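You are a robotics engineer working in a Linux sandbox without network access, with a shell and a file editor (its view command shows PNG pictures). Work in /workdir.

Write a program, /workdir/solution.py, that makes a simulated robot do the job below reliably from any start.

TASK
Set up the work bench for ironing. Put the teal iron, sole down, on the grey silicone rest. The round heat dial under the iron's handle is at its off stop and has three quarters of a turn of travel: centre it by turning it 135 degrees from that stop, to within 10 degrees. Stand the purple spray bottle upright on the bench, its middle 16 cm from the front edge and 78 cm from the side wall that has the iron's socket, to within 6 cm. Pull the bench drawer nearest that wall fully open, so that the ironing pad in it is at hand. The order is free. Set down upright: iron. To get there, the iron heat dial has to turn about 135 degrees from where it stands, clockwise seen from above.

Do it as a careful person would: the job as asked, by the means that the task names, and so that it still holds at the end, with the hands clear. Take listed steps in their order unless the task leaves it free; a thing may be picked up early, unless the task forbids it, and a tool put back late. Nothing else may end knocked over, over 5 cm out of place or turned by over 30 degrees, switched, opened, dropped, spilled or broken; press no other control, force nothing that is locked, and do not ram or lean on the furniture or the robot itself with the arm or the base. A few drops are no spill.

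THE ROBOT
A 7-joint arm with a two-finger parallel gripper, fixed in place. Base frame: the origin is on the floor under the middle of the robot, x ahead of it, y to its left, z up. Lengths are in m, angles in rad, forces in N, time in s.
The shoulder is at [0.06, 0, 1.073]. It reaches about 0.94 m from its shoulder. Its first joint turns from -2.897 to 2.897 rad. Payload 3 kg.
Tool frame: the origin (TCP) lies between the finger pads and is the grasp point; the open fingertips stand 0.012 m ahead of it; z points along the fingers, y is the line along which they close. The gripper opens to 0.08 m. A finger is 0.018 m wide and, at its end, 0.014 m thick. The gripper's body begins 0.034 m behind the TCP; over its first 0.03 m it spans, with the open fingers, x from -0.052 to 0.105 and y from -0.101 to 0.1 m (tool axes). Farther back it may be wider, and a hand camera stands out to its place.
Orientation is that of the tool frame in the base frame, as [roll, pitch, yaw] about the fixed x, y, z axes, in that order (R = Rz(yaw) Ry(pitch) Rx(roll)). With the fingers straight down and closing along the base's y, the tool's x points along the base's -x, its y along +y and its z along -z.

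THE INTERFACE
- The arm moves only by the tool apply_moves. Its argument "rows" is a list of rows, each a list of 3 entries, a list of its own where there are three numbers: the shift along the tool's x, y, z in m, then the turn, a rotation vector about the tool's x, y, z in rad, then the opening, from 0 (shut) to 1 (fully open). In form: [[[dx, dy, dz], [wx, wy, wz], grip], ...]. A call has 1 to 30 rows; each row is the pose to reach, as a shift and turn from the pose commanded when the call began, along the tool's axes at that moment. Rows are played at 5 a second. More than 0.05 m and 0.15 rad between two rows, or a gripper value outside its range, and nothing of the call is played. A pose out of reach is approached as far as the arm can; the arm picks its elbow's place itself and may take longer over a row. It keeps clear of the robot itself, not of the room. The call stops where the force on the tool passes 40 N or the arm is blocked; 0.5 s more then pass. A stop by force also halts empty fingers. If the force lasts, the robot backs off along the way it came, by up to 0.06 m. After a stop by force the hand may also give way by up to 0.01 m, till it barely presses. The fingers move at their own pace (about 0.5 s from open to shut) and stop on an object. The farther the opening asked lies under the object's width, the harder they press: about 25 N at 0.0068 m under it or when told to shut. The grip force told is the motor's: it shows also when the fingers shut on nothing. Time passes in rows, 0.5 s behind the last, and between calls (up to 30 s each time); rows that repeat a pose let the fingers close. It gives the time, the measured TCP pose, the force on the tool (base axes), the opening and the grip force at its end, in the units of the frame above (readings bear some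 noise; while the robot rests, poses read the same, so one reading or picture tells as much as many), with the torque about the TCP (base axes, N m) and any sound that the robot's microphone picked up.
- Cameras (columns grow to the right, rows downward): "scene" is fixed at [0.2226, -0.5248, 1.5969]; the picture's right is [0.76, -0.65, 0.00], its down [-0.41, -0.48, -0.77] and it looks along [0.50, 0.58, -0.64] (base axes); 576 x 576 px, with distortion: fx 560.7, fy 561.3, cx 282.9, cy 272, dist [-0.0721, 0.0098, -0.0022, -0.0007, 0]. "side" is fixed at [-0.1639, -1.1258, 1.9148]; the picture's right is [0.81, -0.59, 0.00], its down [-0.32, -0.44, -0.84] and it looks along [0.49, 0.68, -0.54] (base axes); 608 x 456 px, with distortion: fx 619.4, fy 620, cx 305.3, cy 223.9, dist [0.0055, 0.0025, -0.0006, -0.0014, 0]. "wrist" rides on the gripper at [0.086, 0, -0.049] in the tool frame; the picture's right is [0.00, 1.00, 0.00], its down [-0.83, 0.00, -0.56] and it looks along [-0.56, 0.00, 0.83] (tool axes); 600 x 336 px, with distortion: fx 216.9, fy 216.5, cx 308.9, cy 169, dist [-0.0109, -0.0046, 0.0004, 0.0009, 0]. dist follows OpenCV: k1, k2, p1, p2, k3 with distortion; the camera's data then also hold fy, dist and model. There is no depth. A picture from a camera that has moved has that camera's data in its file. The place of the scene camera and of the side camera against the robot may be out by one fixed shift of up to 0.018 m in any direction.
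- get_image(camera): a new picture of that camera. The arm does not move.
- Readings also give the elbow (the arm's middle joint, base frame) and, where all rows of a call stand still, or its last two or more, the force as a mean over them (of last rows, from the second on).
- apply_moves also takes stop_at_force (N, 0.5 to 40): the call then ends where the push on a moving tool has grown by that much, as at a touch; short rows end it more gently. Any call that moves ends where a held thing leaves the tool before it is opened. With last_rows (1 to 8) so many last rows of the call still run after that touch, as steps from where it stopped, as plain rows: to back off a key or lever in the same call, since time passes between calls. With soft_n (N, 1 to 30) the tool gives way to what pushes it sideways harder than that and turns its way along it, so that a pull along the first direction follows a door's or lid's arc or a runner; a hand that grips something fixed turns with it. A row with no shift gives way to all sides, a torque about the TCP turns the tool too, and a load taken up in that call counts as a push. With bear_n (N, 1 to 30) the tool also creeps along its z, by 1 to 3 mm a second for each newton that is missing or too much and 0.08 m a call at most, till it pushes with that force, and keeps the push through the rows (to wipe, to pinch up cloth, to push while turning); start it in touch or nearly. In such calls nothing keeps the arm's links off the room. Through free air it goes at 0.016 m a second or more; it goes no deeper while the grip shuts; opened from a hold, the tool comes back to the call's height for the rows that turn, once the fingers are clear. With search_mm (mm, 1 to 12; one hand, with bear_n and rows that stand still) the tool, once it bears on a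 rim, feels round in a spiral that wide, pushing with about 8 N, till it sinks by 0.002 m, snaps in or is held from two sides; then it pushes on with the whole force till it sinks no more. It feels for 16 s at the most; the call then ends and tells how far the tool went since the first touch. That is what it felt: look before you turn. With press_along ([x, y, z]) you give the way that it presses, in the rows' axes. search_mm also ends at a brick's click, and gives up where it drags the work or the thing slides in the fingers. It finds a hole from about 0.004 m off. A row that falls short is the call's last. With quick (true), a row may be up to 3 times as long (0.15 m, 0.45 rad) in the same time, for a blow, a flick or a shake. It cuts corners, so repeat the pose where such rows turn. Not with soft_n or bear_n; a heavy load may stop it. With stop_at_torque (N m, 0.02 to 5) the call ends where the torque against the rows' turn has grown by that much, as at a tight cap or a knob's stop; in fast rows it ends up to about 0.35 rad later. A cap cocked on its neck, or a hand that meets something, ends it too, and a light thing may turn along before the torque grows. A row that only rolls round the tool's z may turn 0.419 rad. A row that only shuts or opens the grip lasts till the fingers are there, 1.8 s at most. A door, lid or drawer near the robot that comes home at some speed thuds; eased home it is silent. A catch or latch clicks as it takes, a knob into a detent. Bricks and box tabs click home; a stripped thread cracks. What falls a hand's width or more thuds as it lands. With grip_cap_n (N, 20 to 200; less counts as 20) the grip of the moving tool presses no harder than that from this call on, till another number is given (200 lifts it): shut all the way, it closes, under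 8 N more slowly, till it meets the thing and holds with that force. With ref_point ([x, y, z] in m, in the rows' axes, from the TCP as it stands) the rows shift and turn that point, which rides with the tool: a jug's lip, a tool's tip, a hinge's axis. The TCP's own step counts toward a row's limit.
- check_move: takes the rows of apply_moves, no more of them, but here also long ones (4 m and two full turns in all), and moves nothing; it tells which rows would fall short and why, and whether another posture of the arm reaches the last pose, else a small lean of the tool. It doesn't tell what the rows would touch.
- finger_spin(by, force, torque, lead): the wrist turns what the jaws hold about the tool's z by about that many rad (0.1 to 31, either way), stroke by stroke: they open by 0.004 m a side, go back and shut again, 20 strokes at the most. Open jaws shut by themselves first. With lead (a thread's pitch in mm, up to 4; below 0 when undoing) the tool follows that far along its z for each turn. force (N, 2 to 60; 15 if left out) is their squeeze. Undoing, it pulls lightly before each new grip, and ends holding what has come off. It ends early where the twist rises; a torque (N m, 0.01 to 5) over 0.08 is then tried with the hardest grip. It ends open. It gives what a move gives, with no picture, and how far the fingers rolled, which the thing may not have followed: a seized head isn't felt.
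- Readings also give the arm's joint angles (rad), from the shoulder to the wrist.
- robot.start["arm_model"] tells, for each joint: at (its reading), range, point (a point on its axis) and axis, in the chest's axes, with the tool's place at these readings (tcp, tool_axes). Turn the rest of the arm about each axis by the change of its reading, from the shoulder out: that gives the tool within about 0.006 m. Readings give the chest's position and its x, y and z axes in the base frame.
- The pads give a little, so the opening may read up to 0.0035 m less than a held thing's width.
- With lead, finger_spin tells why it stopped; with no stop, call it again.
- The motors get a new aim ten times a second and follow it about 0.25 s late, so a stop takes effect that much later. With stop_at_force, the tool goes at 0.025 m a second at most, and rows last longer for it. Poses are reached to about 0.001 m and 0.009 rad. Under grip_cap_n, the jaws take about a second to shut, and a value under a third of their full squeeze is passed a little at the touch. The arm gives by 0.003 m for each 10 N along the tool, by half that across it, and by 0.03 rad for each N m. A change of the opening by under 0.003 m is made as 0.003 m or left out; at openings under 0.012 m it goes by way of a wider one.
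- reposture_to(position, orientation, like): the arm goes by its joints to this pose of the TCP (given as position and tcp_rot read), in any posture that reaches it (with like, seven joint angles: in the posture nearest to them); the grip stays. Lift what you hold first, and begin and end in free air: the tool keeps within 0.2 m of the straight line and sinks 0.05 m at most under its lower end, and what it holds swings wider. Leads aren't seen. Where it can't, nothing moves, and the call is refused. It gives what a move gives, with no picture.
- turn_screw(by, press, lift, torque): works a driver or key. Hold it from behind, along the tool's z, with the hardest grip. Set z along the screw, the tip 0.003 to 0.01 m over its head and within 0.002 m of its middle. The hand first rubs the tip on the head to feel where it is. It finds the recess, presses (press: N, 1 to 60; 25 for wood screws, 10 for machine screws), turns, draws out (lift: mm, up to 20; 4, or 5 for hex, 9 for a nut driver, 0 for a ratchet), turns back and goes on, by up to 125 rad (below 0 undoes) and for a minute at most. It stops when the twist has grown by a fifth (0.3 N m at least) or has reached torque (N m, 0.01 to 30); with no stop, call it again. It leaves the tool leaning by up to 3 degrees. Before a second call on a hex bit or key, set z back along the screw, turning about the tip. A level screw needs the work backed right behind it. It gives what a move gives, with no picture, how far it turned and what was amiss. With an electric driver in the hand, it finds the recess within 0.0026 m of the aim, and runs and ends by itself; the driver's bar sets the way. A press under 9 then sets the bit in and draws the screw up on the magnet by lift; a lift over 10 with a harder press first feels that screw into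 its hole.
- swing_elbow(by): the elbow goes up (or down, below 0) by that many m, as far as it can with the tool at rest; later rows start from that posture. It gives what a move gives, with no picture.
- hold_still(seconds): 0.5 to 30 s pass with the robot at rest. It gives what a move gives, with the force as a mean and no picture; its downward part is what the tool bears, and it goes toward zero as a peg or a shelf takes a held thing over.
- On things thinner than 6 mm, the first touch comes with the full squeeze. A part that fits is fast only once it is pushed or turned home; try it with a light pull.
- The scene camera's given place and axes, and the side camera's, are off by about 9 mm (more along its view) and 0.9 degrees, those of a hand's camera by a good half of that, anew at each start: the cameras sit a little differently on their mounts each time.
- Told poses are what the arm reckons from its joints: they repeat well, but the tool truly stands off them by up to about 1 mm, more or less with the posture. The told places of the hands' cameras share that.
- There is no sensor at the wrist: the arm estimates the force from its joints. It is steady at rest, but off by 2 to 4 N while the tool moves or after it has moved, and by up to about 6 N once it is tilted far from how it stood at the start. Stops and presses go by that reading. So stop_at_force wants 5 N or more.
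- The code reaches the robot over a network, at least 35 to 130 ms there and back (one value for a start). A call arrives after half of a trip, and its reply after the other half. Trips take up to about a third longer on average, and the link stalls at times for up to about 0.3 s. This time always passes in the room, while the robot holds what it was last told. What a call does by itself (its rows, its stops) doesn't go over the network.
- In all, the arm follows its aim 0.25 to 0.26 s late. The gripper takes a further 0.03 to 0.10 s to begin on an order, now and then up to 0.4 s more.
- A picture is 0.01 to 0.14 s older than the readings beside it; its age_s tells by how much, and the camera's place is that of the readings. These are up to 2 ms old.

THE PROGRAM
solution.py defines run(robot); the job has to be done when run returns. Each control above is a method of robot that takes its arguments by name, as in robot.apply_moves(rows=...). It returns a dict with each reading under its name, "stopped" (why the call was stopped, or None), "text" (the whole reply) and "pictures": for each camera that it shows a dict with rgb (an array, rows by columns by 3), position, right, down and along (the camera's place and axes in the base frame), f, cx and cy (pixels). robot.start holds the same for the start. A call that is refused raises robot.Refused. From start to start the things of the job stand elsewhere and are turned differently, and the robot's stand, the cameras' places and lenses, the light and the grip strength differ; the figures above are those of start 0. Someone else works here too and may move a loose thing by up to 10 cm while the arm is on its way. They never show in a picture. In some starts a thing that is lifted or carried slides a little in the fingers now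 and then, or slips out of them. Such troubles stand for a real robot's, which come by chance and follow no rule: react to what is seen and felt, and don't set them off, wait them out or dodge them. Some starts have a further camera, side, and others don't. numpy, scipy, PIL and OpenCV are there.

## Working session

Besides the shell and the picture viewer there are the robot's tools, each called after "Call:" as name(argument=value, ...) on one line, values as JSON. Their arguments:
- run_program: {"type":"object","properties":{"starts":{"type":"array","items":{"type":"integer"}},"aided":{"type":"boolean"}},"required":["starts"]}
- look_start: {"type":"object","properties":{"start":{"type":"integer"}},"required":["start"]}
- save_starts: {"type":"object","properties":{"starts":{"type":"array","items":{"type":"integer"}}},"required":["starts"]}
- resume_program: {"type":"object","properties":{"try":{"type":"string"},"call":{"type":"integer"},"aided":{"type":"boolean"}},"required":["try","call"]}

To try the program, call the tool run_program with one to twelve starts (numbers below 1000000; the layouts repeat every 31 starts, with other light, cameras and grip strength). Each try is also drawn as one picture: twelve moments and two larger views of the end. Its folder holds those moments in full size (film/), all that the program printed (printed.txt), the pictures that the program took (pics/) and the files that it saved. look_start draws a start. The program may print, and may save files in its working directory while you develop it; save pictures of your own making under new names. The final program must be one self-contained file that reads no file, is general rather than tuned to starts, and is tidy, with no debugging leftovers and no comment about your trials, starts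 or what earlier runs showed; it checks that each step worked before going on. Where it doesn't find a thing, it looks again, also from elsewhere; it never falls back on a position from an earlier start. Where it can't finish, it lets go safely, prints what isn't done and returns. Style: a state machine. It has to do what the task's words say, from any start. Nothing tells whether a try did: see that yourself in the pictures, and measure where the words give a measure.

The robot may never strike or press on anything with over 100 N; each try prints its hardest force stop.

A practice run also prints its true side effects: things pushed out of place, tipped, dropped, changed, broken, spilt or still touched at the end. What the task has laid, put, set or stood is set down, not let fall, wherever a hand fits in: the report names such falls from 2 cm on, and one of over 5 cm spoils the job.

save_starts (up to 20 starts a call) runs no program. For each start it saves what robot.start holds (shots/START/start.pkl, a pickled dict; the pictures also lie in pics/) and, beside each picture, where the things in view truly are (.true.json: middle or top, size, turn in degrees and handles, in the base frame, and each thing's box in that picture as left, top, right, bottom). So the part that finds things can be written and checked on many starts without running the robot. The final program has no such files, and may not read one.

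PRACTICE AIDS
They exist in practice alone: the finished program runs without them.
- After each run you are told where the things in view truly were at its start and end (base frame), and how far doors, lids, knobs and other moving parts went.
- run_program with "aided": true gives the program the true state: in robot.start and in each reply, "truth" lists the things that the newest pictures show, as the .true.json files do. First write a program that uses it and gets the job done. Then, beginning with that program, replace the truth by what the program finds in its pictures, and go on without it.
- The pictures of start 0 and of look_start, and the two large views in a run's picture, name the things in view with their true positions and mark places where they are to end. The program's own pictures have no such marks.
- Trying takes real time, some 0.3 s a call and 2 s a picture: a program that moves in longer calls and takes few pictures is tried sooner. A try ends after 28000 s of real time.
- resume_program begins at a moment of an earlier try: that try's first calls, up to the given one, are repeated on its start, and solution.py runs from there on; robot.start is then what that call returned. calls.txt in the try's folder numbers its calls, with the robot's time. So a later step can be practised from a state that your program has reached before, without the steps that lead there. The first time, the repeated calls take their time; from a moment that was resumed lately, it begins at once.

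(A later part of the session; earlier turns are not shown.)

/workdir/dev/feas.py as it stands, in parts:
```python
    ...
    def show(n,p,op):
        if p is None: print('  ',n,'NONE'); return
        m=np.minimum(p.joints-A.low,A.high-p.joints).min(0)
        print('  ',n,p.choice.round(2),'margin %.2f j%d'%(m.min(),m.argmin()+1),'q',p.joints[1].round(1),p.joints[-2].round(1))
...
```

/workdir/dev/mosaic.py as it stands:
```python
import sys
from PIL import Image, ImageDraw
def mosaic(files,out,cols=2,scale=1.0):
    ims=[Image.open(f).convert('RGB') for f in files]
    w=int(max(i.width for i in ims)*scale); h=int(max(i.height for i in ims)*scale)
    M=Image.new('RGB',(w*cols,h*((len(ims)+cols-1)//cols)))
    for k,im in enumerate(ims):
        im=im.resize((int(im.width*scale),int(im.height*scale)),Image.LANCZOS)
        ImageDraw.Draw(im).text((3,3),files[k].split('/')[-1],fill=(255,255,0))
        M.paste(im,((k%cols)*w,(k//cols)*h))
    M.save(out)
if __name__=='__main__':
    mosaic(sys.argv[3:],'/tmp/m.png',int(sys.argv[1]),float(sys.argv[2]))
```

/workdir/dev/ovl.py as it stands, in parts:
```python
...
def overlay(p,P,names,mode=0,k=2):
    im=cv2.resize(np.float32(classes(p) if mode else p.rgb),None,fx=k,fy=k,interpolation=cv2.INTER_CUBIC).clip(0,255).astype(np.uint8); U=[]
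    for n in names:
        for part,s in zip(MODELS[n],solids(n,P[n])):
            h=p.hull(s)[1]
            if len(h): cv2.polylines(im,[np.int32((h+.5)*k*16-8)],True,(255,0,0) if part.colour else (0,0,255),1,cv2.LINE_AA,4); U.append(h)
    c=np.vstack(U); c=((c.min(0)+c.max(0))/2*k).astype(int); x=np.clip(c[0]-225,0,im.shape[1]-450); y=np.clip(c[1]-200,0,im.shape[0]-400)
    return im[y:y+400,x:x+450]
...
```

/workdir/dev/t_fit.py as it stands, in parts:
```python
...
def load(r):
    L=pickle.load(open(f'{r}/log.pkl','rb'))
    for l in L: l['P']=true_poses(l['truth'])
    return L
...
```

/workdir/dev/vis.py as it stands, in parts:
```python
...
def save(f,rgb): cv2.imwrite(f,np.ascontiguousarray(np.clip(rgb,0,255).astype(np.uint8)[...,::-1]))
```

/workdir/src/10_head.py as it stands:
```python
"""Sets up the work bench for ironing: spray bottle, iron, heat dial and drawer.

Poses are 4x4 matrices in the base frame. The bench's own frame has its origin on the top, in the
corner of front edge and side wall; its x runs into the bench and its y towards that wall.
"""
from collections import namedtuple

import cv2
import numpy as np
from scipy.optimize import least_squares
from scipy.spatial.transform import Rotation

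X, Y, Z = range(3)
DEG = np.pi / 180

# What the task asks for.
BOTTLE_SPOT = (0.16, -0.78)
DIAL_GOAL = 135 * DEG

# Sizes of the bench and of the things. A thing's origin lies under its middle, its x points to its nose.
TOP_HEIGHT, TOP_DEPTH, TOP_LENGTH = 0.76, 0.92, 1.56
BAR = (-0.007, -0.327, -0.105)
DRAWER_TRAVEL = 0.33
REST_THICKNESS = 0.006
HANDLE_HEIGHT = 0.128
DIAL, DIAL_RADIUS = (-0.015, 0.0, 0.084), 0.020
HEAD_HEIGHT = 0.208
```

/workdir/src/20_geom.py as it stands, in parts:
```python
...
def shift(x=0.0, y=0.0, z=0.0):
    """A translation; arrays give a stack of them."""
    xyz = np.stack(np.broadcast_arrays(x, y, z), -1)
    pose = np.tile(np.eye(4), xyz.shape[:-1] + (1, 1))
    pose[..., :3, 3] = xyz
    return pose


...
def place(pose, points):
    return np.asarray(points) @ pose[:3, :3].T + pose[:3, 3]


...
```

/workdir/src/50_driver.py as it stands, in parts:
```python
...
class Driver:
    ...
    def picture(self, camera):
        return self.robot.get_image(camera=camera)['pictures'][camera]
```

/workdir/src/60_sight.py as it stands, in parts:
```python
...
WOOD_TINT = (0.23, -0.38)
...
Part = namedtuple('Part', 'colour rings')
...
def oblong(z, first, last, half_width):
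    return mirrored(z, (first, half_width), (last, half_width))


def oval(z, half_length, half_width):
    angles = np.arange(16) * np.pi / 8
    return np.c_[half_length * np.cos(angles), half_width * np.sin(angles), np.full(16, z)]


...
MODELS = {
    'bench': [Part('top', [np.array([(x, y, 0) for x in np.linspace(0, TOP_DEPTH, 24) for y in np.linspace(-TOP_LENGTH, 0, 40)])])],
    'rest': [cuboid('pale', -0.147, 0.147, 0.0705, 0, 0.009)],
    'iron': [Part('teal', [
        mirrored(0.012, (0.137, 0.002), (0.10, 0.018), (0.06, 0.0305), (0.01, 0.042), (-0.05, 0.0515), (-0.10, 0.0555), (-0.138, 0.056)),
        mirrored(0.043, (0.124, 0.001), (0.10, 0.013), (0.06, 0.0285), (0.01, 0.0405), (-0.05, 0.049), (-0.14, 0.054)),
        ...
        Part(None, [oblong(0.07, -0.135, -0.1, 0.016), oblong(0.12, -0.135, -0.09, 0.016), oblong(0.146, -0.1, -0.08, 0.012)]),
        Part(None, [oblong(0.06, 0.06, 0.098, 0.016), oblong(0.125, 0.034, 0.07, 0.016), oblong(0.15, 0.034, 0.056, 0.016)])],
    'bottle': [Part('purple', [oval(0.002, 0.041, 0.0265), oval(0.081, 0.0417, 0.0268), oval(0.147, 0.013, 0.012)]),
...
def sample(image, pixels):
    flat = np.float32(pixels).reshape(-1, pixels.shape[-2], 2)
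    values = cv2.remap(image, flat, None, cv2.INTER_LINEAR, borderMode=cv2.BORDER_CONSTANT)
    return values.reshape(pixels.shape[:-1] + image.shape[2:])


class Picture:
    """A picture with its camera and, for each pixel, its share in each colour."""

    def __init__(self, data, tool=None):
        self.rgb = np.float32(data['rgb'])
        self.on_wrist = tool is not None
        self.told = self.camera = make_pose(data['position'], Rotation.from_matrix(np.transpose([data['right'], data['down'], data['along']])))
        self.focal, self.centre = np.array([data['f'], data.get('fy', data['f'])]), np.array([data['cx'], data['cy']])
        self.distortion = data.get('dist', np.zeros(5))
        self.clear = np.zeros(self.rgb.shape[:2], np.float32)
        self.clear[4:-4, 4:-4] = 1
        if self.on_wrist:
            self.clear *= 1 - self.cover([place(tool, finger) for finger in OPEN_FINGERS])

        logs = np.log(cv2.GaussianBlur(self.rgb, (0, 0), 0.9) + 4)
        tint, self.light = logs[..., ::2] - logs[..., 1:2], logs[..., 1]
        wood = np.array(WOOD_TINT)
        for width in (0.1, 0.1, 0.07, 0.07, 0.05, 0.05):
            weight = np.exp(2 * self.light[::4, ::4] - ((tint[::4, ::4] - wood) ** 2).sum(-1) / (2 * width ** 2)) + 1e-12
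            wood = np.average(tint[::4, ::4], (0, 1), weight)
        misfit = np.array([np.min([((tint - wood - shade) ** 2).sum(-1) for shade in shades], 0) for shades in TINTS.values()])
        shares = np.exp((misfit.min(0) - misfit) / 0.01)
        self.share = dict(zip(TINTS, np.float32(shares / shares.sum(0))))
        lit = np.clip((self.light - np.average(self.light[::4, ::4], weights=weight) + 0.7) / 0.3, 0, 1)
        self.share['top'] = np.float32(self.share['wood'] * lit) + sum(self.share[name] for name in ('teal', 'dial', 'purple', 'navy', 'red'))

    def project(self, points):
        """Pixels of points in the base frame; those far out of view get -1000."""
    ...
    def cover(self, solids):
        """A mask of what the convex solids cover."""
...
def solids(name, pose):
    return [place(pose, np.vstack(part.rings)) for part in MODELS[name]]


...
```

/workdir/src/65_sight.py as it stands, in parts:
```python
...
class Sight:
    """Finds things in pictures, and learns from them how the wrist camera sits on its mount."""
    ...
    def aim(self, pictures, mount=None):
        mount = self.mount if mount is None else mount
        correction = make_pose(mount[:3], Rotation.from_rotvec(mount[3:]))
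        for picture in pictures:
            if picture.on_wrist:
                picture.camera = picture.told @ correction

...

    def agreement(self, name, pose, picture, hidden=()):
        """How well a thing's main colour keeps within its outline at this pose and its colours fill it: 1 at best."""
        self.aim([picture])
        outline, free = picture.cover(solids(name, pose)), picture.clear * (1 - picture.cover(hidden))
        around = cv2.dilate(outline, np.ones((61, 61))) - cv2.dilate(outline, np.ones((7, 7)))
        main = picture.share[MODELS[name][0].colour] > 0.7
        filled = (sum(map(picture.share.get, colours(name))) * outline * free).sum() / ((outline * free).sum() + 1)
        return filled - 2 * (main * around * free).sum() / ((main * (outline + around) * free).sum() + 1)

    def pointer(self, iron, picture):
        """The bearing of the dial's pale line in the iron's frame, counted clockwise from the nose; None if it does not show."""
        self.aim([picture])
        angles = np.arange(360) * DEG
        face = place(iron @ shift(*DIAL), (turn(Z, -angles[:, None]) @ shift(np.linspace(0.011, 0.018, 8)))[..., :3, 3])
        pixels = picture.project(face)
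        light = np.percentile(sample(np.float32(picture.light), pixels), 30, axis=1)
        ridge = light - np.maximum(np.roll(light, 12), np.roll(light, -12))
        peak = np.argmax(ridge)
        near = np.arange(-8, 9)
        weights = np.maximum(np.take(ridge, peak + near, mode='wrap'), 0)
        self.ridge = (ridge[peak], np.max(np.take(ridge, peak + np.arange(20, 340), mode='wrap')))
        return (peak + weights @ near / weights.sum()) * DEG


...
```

View /tmp/m.png

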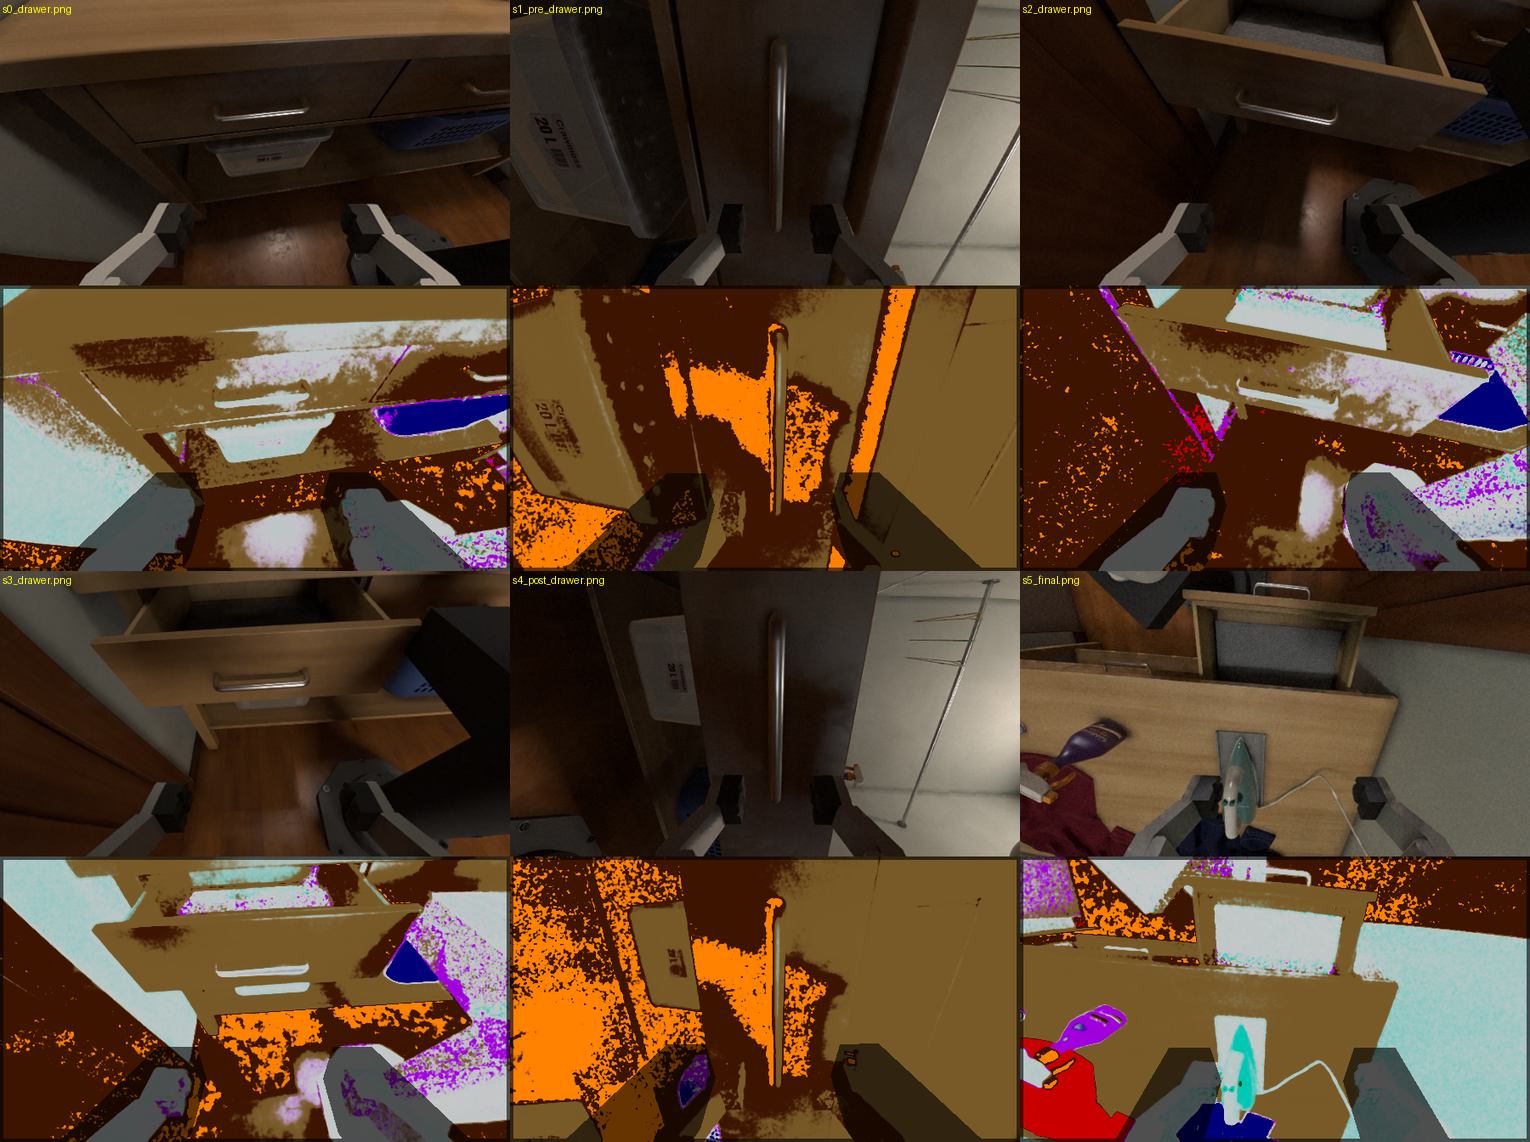

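```bash
cd /workdir && python3 - <<'E'
p='src/10_head.py'; s=open(p).read()
s=s.replace("DIAL, DIAL_RADIUS = (-0.015, 0.0, 0.084), 0.020","DIAL, DIAL_RADIUS, DIAL_FACE = (-0.0147, 0.0, 0.084), 0.020, 0.0017")
open(p,'w').write(s)
p='src/60_sight.py'; s=open(p).read()
s=s.replace("""oblong(0.125, 0.034, 0.07, 0.016), oblong(0.15, 0.034, 0.056, 0.016)])],""","""oblong(0.125, 0.034, 0.07, 0.016), oblong(0.142, 0.034, 0.056, 0.016)])] + [
        Part('dial', [oval(z, 0.0055, 0.0055) + (0.046, y, 0) for z in (0.14, 0.148)]) for y in (-0.008, 0.008)],""")
s=s.replace("def __init__(self, data, tool=None):","def __init__(self, data, tool=None, wood=None):")
s=s.replace("""        wood = np.array(WOOD_TINT)
        for width in (0.1, 0.1, 0.07, 0.07, 0.05, 0.05):""","""        wood, widths = (WOOD_TINT, (0.1, 0.1, 0.07, 0.07, 0.05, 0.05)) if wood is None else (wood, (0.03,))
        for width in widths:""")
s=s.replace("""        misfit = np.array([np.min(""","""        self.wood = wood
        misfit = np.array([np.min(""")
open(p,'w').write(s)
p='src/65_sight.py'; s=open(p).read()
s=s.replace("place(iron @ shift(*DIAL), (turn","place(iron @ shift(*DIAL) @ shift(z=DIAL_FACE), (turn")
a=s.index("    def agreement("); b=s.index("    def pointer(")
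s=s[:a]+'''    def agreement(self, name, pose, picture):
        """The least share that any piece of a thing, as far as it should show, has of its colour."""
        self.aim([picture])
        free, shares = picture.clear, []
        for part, solid in list(zip(MODELS[name], solids(name, pose)))[::-1]:
            outline = picture.cover([solid])
            shown = cv2.erode(outline * free, np.ones((5, 5)))
            free = free * (1 - outline)
            if part.colour and shown.sum() > 30:
                shares.append(np.average(picture.share[part.colour], weights=shown))
        self.shares = shares
        return min(shares, default=0)

    def drawer(self, bench, picture):
        """How far the drawer stands out, told by the gleam of its bar; None if that does not show."""
        self.aim([picture])
        pulled = np.arange(-0.03, DRAWER_TRAVEL + 0.03, 0.001)

        def gleam(ys):
            pixels = picture.project(place(bench @ shift(*BAR), shift(-pulled[:, None], ys)[..., :3, 3]))
            light = sample(np.float32(picture.light), pixels)
            ridge = light - np.maximum(np.roll(light, 11, 0), np.roll(light, -11, 0))
            return cv2.blur(ridge * sample(picture.clear, pixels), (1, 5))

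        # Unlike the edges of drawer and bench, the bar's gleam does not go on beyond its ends.
        beyond = np.maximum(*(np.median(gleam(side * np.linspace(0.09, 0.13, 9)), axis=1) for side in (-1, 1)))
        score = np.percentile(gleam(np.linspace(-0.045, 0.045, 19)), 25, axis=1) - np.maximum(beyond, 0)
        score[:11] = score[-11:] = 0
        self.gleam = (score.max(), np.where(np.abs(pulled - pulled[score.argmax()]) > 0.015, score, 0).max())
        return pulled[score.argmax()]

'''+s[b:]
open(p,'w').write(s)
E
cd dev; cat > t_ag.py <<'E'
from t_fit import *
import os
M=pickle.load(open('model.pkl','rb'))[1]; F=[]
from ovl import overlay
for r in sorted(M):
    L=load(r); S=Sight(); S.mount=M[r]; wood=Picture(L[0]['pic'],L[0]['pose']).wood if L[0]['cam']=='wrist' else None; print(r)
    for l in L:
        t=l['tag']
        if t in('pre_bottle','pre_iron'):
            p=Picture(l['pic'],l['pose'],wood); n=t[4:]; S.agreement(n,l['P'][n],p); sh=np.round(S.shares,2)
            print('  %-10s'%t,sh,np.round([S.agreement(n,l['P'][n]@shift(*d),p) for d in((0.003,0),(-0.003,0),(0,0.003),(0,-0.003),(0.012,0),(-0.012,0),(0.03,0),(-0.03,0),(0,0.01),(0,-0.01))],2))
            if n=='iron': f=f'/tmp/o{len(F)}.png'; V.save(f,overlay(p,l['P'],[n],0,1.4)); F.append(f)
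        if t in('drawer','final','pre_drawer','post_drawer') and 'left bench drawer' in l['truth']:
            p=Picture(l['pic'],l['pose'],wood); d=S.drawer(l['P']['bench'],p); print('  %-10s'%t,'%.3f true %.3f'%(d,l['truth']['left bench drawer']['now']),np.round(S.gleam,2))
os.system('python3 mosaic.py 4 0.9 '+' '.join(F))
E
python3 t_ag.py
```

```text
../runs/009_start6
  pre_bottle [0.6  0.85 1.  ] [0.41 0.67 0.5  0.49 0.   0.18 0.   0.   0.18 0.19]
  pre_iron   [0.54 0.59 0.89 0.87] [0.41 0.77 0.48 0.41 0.   0.52 0.   0.   0.01 0.  ]
  drawer     0.001 true 0.000 [0.92 0.09]
  pre_drawer 0.062 true 0.000 [0.35 0.  ]
  post_drawer -0.030 true 0.185 [0. 0.]
  drawer     0.185 true 0.185 [0.78 0.17]
  pre_drawer -0.030 true 0.185 [0. 0.]
  post_drawer -0.030 true 0.185 [0. 0.]
  drawer     0.185 true 0.185 [0.75 0.2 ]
  pre_drawer -0.030 true 0.185 [0. 0.]
  post_drawer -0.030 true 0.185 [0. 0.]
  drawer     0.184 true 0.185 [0.81 0.09]
  pre_drawer -0.030 true 0.185 [0. 0.]
  post_drawer -0.030 true 0.185 [0. 0.]
  final      0.099 true 0.185 [0.03 0.  ]
  final      0.187 true 0.185 [1.2  0.02]
../runs/010_start0
  pre_bottle [0.23 0.85 0.99] [0.3  0.13 0.19 0.17 0.33 0.   0.15 0.   0.07 0.  ]
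  pre_iron   [0.82 0.79 0.86 0.89 0.9 ] [0.67 0.84 0.79 0.45 0.23 0.4  0.   0.   0.05 0.  ]
../runs/010_start16
  pre_bottle [0.98 0.83 0.98] [0.81 0.77 0.81 0.48 0.19 0.18 0.   0.   0.32 0.  ]
  pre_iron   [0.52 0.52 0.9  0.88] [0.35 0.71 0.44 0.   0.   0.56 0.   0.   0.   0.  ]
  drawer     0.000 true 0.000 [0.82 0.  ]
  pre_drawer 0.039 true 0.000 [0.13 0.02]
  post_drawer -0.030 true 0.259 [0. 0.]
../runs/010_start21
  pre_bottle [0.33 0.85 1.  ] [0.33 0.24 0.25 0.28 0.34 0.   0.   0.   0.06 0.09]
  pre_iron   [0.61 0.64 0.79 0.64] [0.5  0.66 0.41 0.41 0.18 0.36 0.   0.   0.   0.  ]
  drawer     0.000 true 0.000 [1.43 0.13]
  pre_drawer -0.030 true 0.000 [0. 0.]
  post_drawer -0.030 true 0.330 [0. 0.]
  drawer     0.330 true 0.330 [1.1  0.01]
  final      -0.030 true 0.330 [0. 0.]
  final      -0.030 true 0.330 [0. 0.]
../runs/010_start29
  pre_bottle [0.23 0.85 1.  ] [0.34 0.14 0.18 0.19 0.36 0.   0.07 0.   0.   0.06]
  pre_iron   [0.78 0.82 0.86 0.91 0.92] [0.61 0.84 0.62 0.61 0.02 0.29 0.   0.   0.   0.  ]
  drawer     0.000 true 0.000 [1.31 0.04]
  pre_drawer -0.030 true 0.000 [0. 0.]
  post_drawer -0.030 true 0.185 [0. 0.]
  drawer     0.185 true 0.185 [1.18 0.05]
  final      0.094 true 0.185 [0.01 0.  ]
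  final      0.186 true 0.185 [1.33 0.  ]
../runs/010_start4
  pre_bottle [0.26 0.84 1.  ] [0.28 0.16 0.2  0.21 0.27 0.   0.   0.   0.05 0.07]
  pre_iron   [0.32 0.44 0.92 0.8 ] [0.06 0.66 0.2  0.28 0.   0.3  0.   0.   0.   0.  ]
  drawer     0.000 true 0.000 [1.26 0.  ]
  pre_drawer 0.059 true 0.000 [0.04 0.  ]
  post_drawer -0.030 true 0.228 [0. 0.]
  drawer     0.228 true 0.228 [0.95 0.11]
  final      -0.030 true 0.228 [0. 0.]
  final      0.231 true 0.228 [1.   0.01]
../runs/010_start9
  pre_bottle [0.3  0.87 1.  ] [0.37 0.18 0.25 0.24 0.38 0.   0.02 0.   0.   0.08]
  pre_iron   [0.63 0.63 0.88 1.   0.9 ] [0.43 0.8  0.47 0.35 0.   0.57 0.   0.   0.   0.  ]
  drawer     0.001 true 0.000 [0.68 0.38]
  pre_drawer -0.030 true 0.000 [0. 0.]
  post_drawer -0.030 true 0.185 [0. 0.]
  drawer     0.185 true 0.185 [0.47 0.08]
  final      0.101 true 0.185 [0.07 0.  ]
  final      0.187 true 0.185 [1.11 0.  ]
```

View /tmp/m.png

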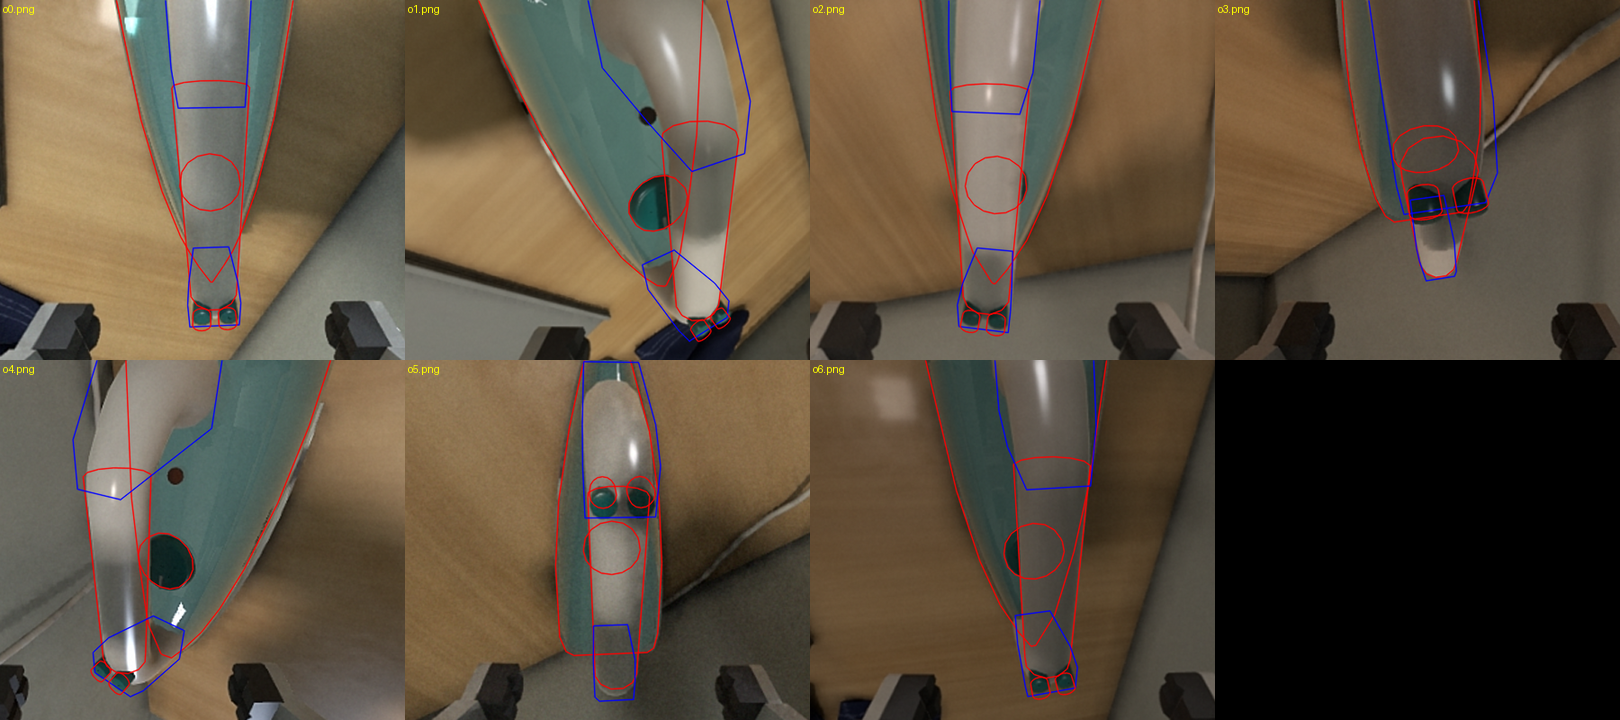

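```bash
cd /workdir && grep -h -A1 -E "lift|over" runs/010_start*/out.txt | grep tilt | tr '\n' ' ' | cut -c1-1500; echo; cat runs/010_start9/out.txt | cut -c1-170 | sed -n '1,200p' | grep -vE "tilt|stroke" | head -50; ls runs/010_start9; sed -n 1,12p runs/010_start9/calls.txt | cut -c1-200
```

```text
   tilt 1 [0.776, 1.003]    tilt 1 [0.777, 1.003]    tilt 2 [0.788, 0.951]    tilt 4 [0.788, 0.959]    tilt 0 [0.777, 1.002]    tilt 0 [0.778, 1.004]    tilt 1 [0.79, 0.946]    tilt 1 [0.796, 0.954]    tilt 0 [0.778, 1.003]    tilt 1 [0.778, 1.004]    tilt 0 [0.793, 0.947]    tilt 0 [0.799, 0.951]    tilt 1 [0.777, 1.003]    tilt 0 [0.778, 1.003]    tilt 0 [0.794, 0.947]    tilt 1 [0.799, 0.954]    tilt 0 [0.779, 1.004]    tilt 0 [0.779, 1.004]    tilt 0 [0.794, 0.947]    tilt 1 [0.799, 0.953]    tilt 0 [0.778, 1.003]    tilt 0 [0.778, 1.003]    tilt 0 [0.793, 0.946]    tilt 1 [0.801, 0.954] 

bottle [ 0.546 -0.001  0.04  -0.04 ]
21 grip F [0.7, 0.6, 1.8] M [-0.11, 0.13, -0.11] w 0.0241 43.8  
23 lift F [0.3, 1.9, -4.6] M [-0.21, 0.08, -0.23] w 0.0241 43.7  
   moved bottle [ 0.    -0.001  0.018] lift_bottle
26 over [-0.048  0.009  0.045  0.005  0.022 -0.006 -0.017] F [1.1, 1.6, -4.3] M [-0.35, 0.24, -0.25] w 0.0241 43.4  
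   moved bottle [-0.02  -0.162  0.   ] over_bottle
30 down [0. 0. 0.] F [0.2, 2.0, -3.7] M [-0.31, 0.05, -0.11] w 0.0241 44.0 stopped in row 11: the force on the tool changed by as much  
   moved bottle [ 0.002  0.    -0.018] post_bottle
iron [-0.085  0.825  0.189  0.006 -0.023  0.241]
69 grip F [0.2, -1.0, 2.5] M [-0.7, 0.0, -0.33] w 0.0294 43.6  
70 lift F [1.6, 1.1, -12.0] M [-0.37, 0.25, -0.06] w 0.0294 44.3  
   moved iron [0.    0.001 0.033] lift_iron
78 over [-0.038 -0.004  0.038 -0.003 -0.028  0.005  0.017] F [0.5, 1.6, -11.0] M [-0.21, 0.3, -0.03] w 0.0294 44.5  
   moved iron [-0.024 -0.297  0.008] over_iron
83 down [0. 0. 0.] F [0.5, -0.1, -9.6] M [-0.19, 0.18, -0.25] w 0.0294 44.5 stopped in row 20: the force on the tool changed by as much  
   moved iron [ 0.     0.    -0.035] post_iron
dial 0.0 [ 1.336  0.86  -0.013 -0.004]
dial 23.4 [ 1.82   0.855 -0.013 -0.005]
dial 117.6 [ 1.406  0.857 -0.001 -0.003]
dial 132.7 [ 1.568  0.862 -0.012 -0.009]
drawer 0.34 [ 0.094  0.007 -0.028  0.091  0.02  -0.002]
180 in F [-1.9, 0.4, -0.6] M [-0.19, -0.23, -0.04] w 0.0353 0.0  
182 grip F [-1.2, -0.5, 1.8] M [-0.16, -0.09, -0.03] w 0.0099 43.8  
184 pull 0.009 F [14.0, 2.2, 0.1] M [0.04, -0.03, 0.11] w 0.0099 44.3  
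192 end 0.1848 tcp 0.1853 [-0.196 -0.117 -0.159  0.226 -0.144 -0.146  0.021] F [1.1, 0.3, 1.2] M [0.13, -0.1, 0.27] w 0.0099 44.4 stopped in row 13: the force on the tool
calls.txt
film
film.png
log.pkl
out.txt
pics
printed.txt
solution.py
1 1.9 s reposture_to
2 1.9 s get_image
3 4.1 s reposture_to
4 5.6 s reposture_to
5 5.7 s get_image
6 8.0 s reposture_to
7 9.4 s reposture_to
8 9.5 s get_image
9 11.2 s reposture_to
10 12.8 s reposture_to
11 12.9 s get_image
12 15.2 s reposture_to
```

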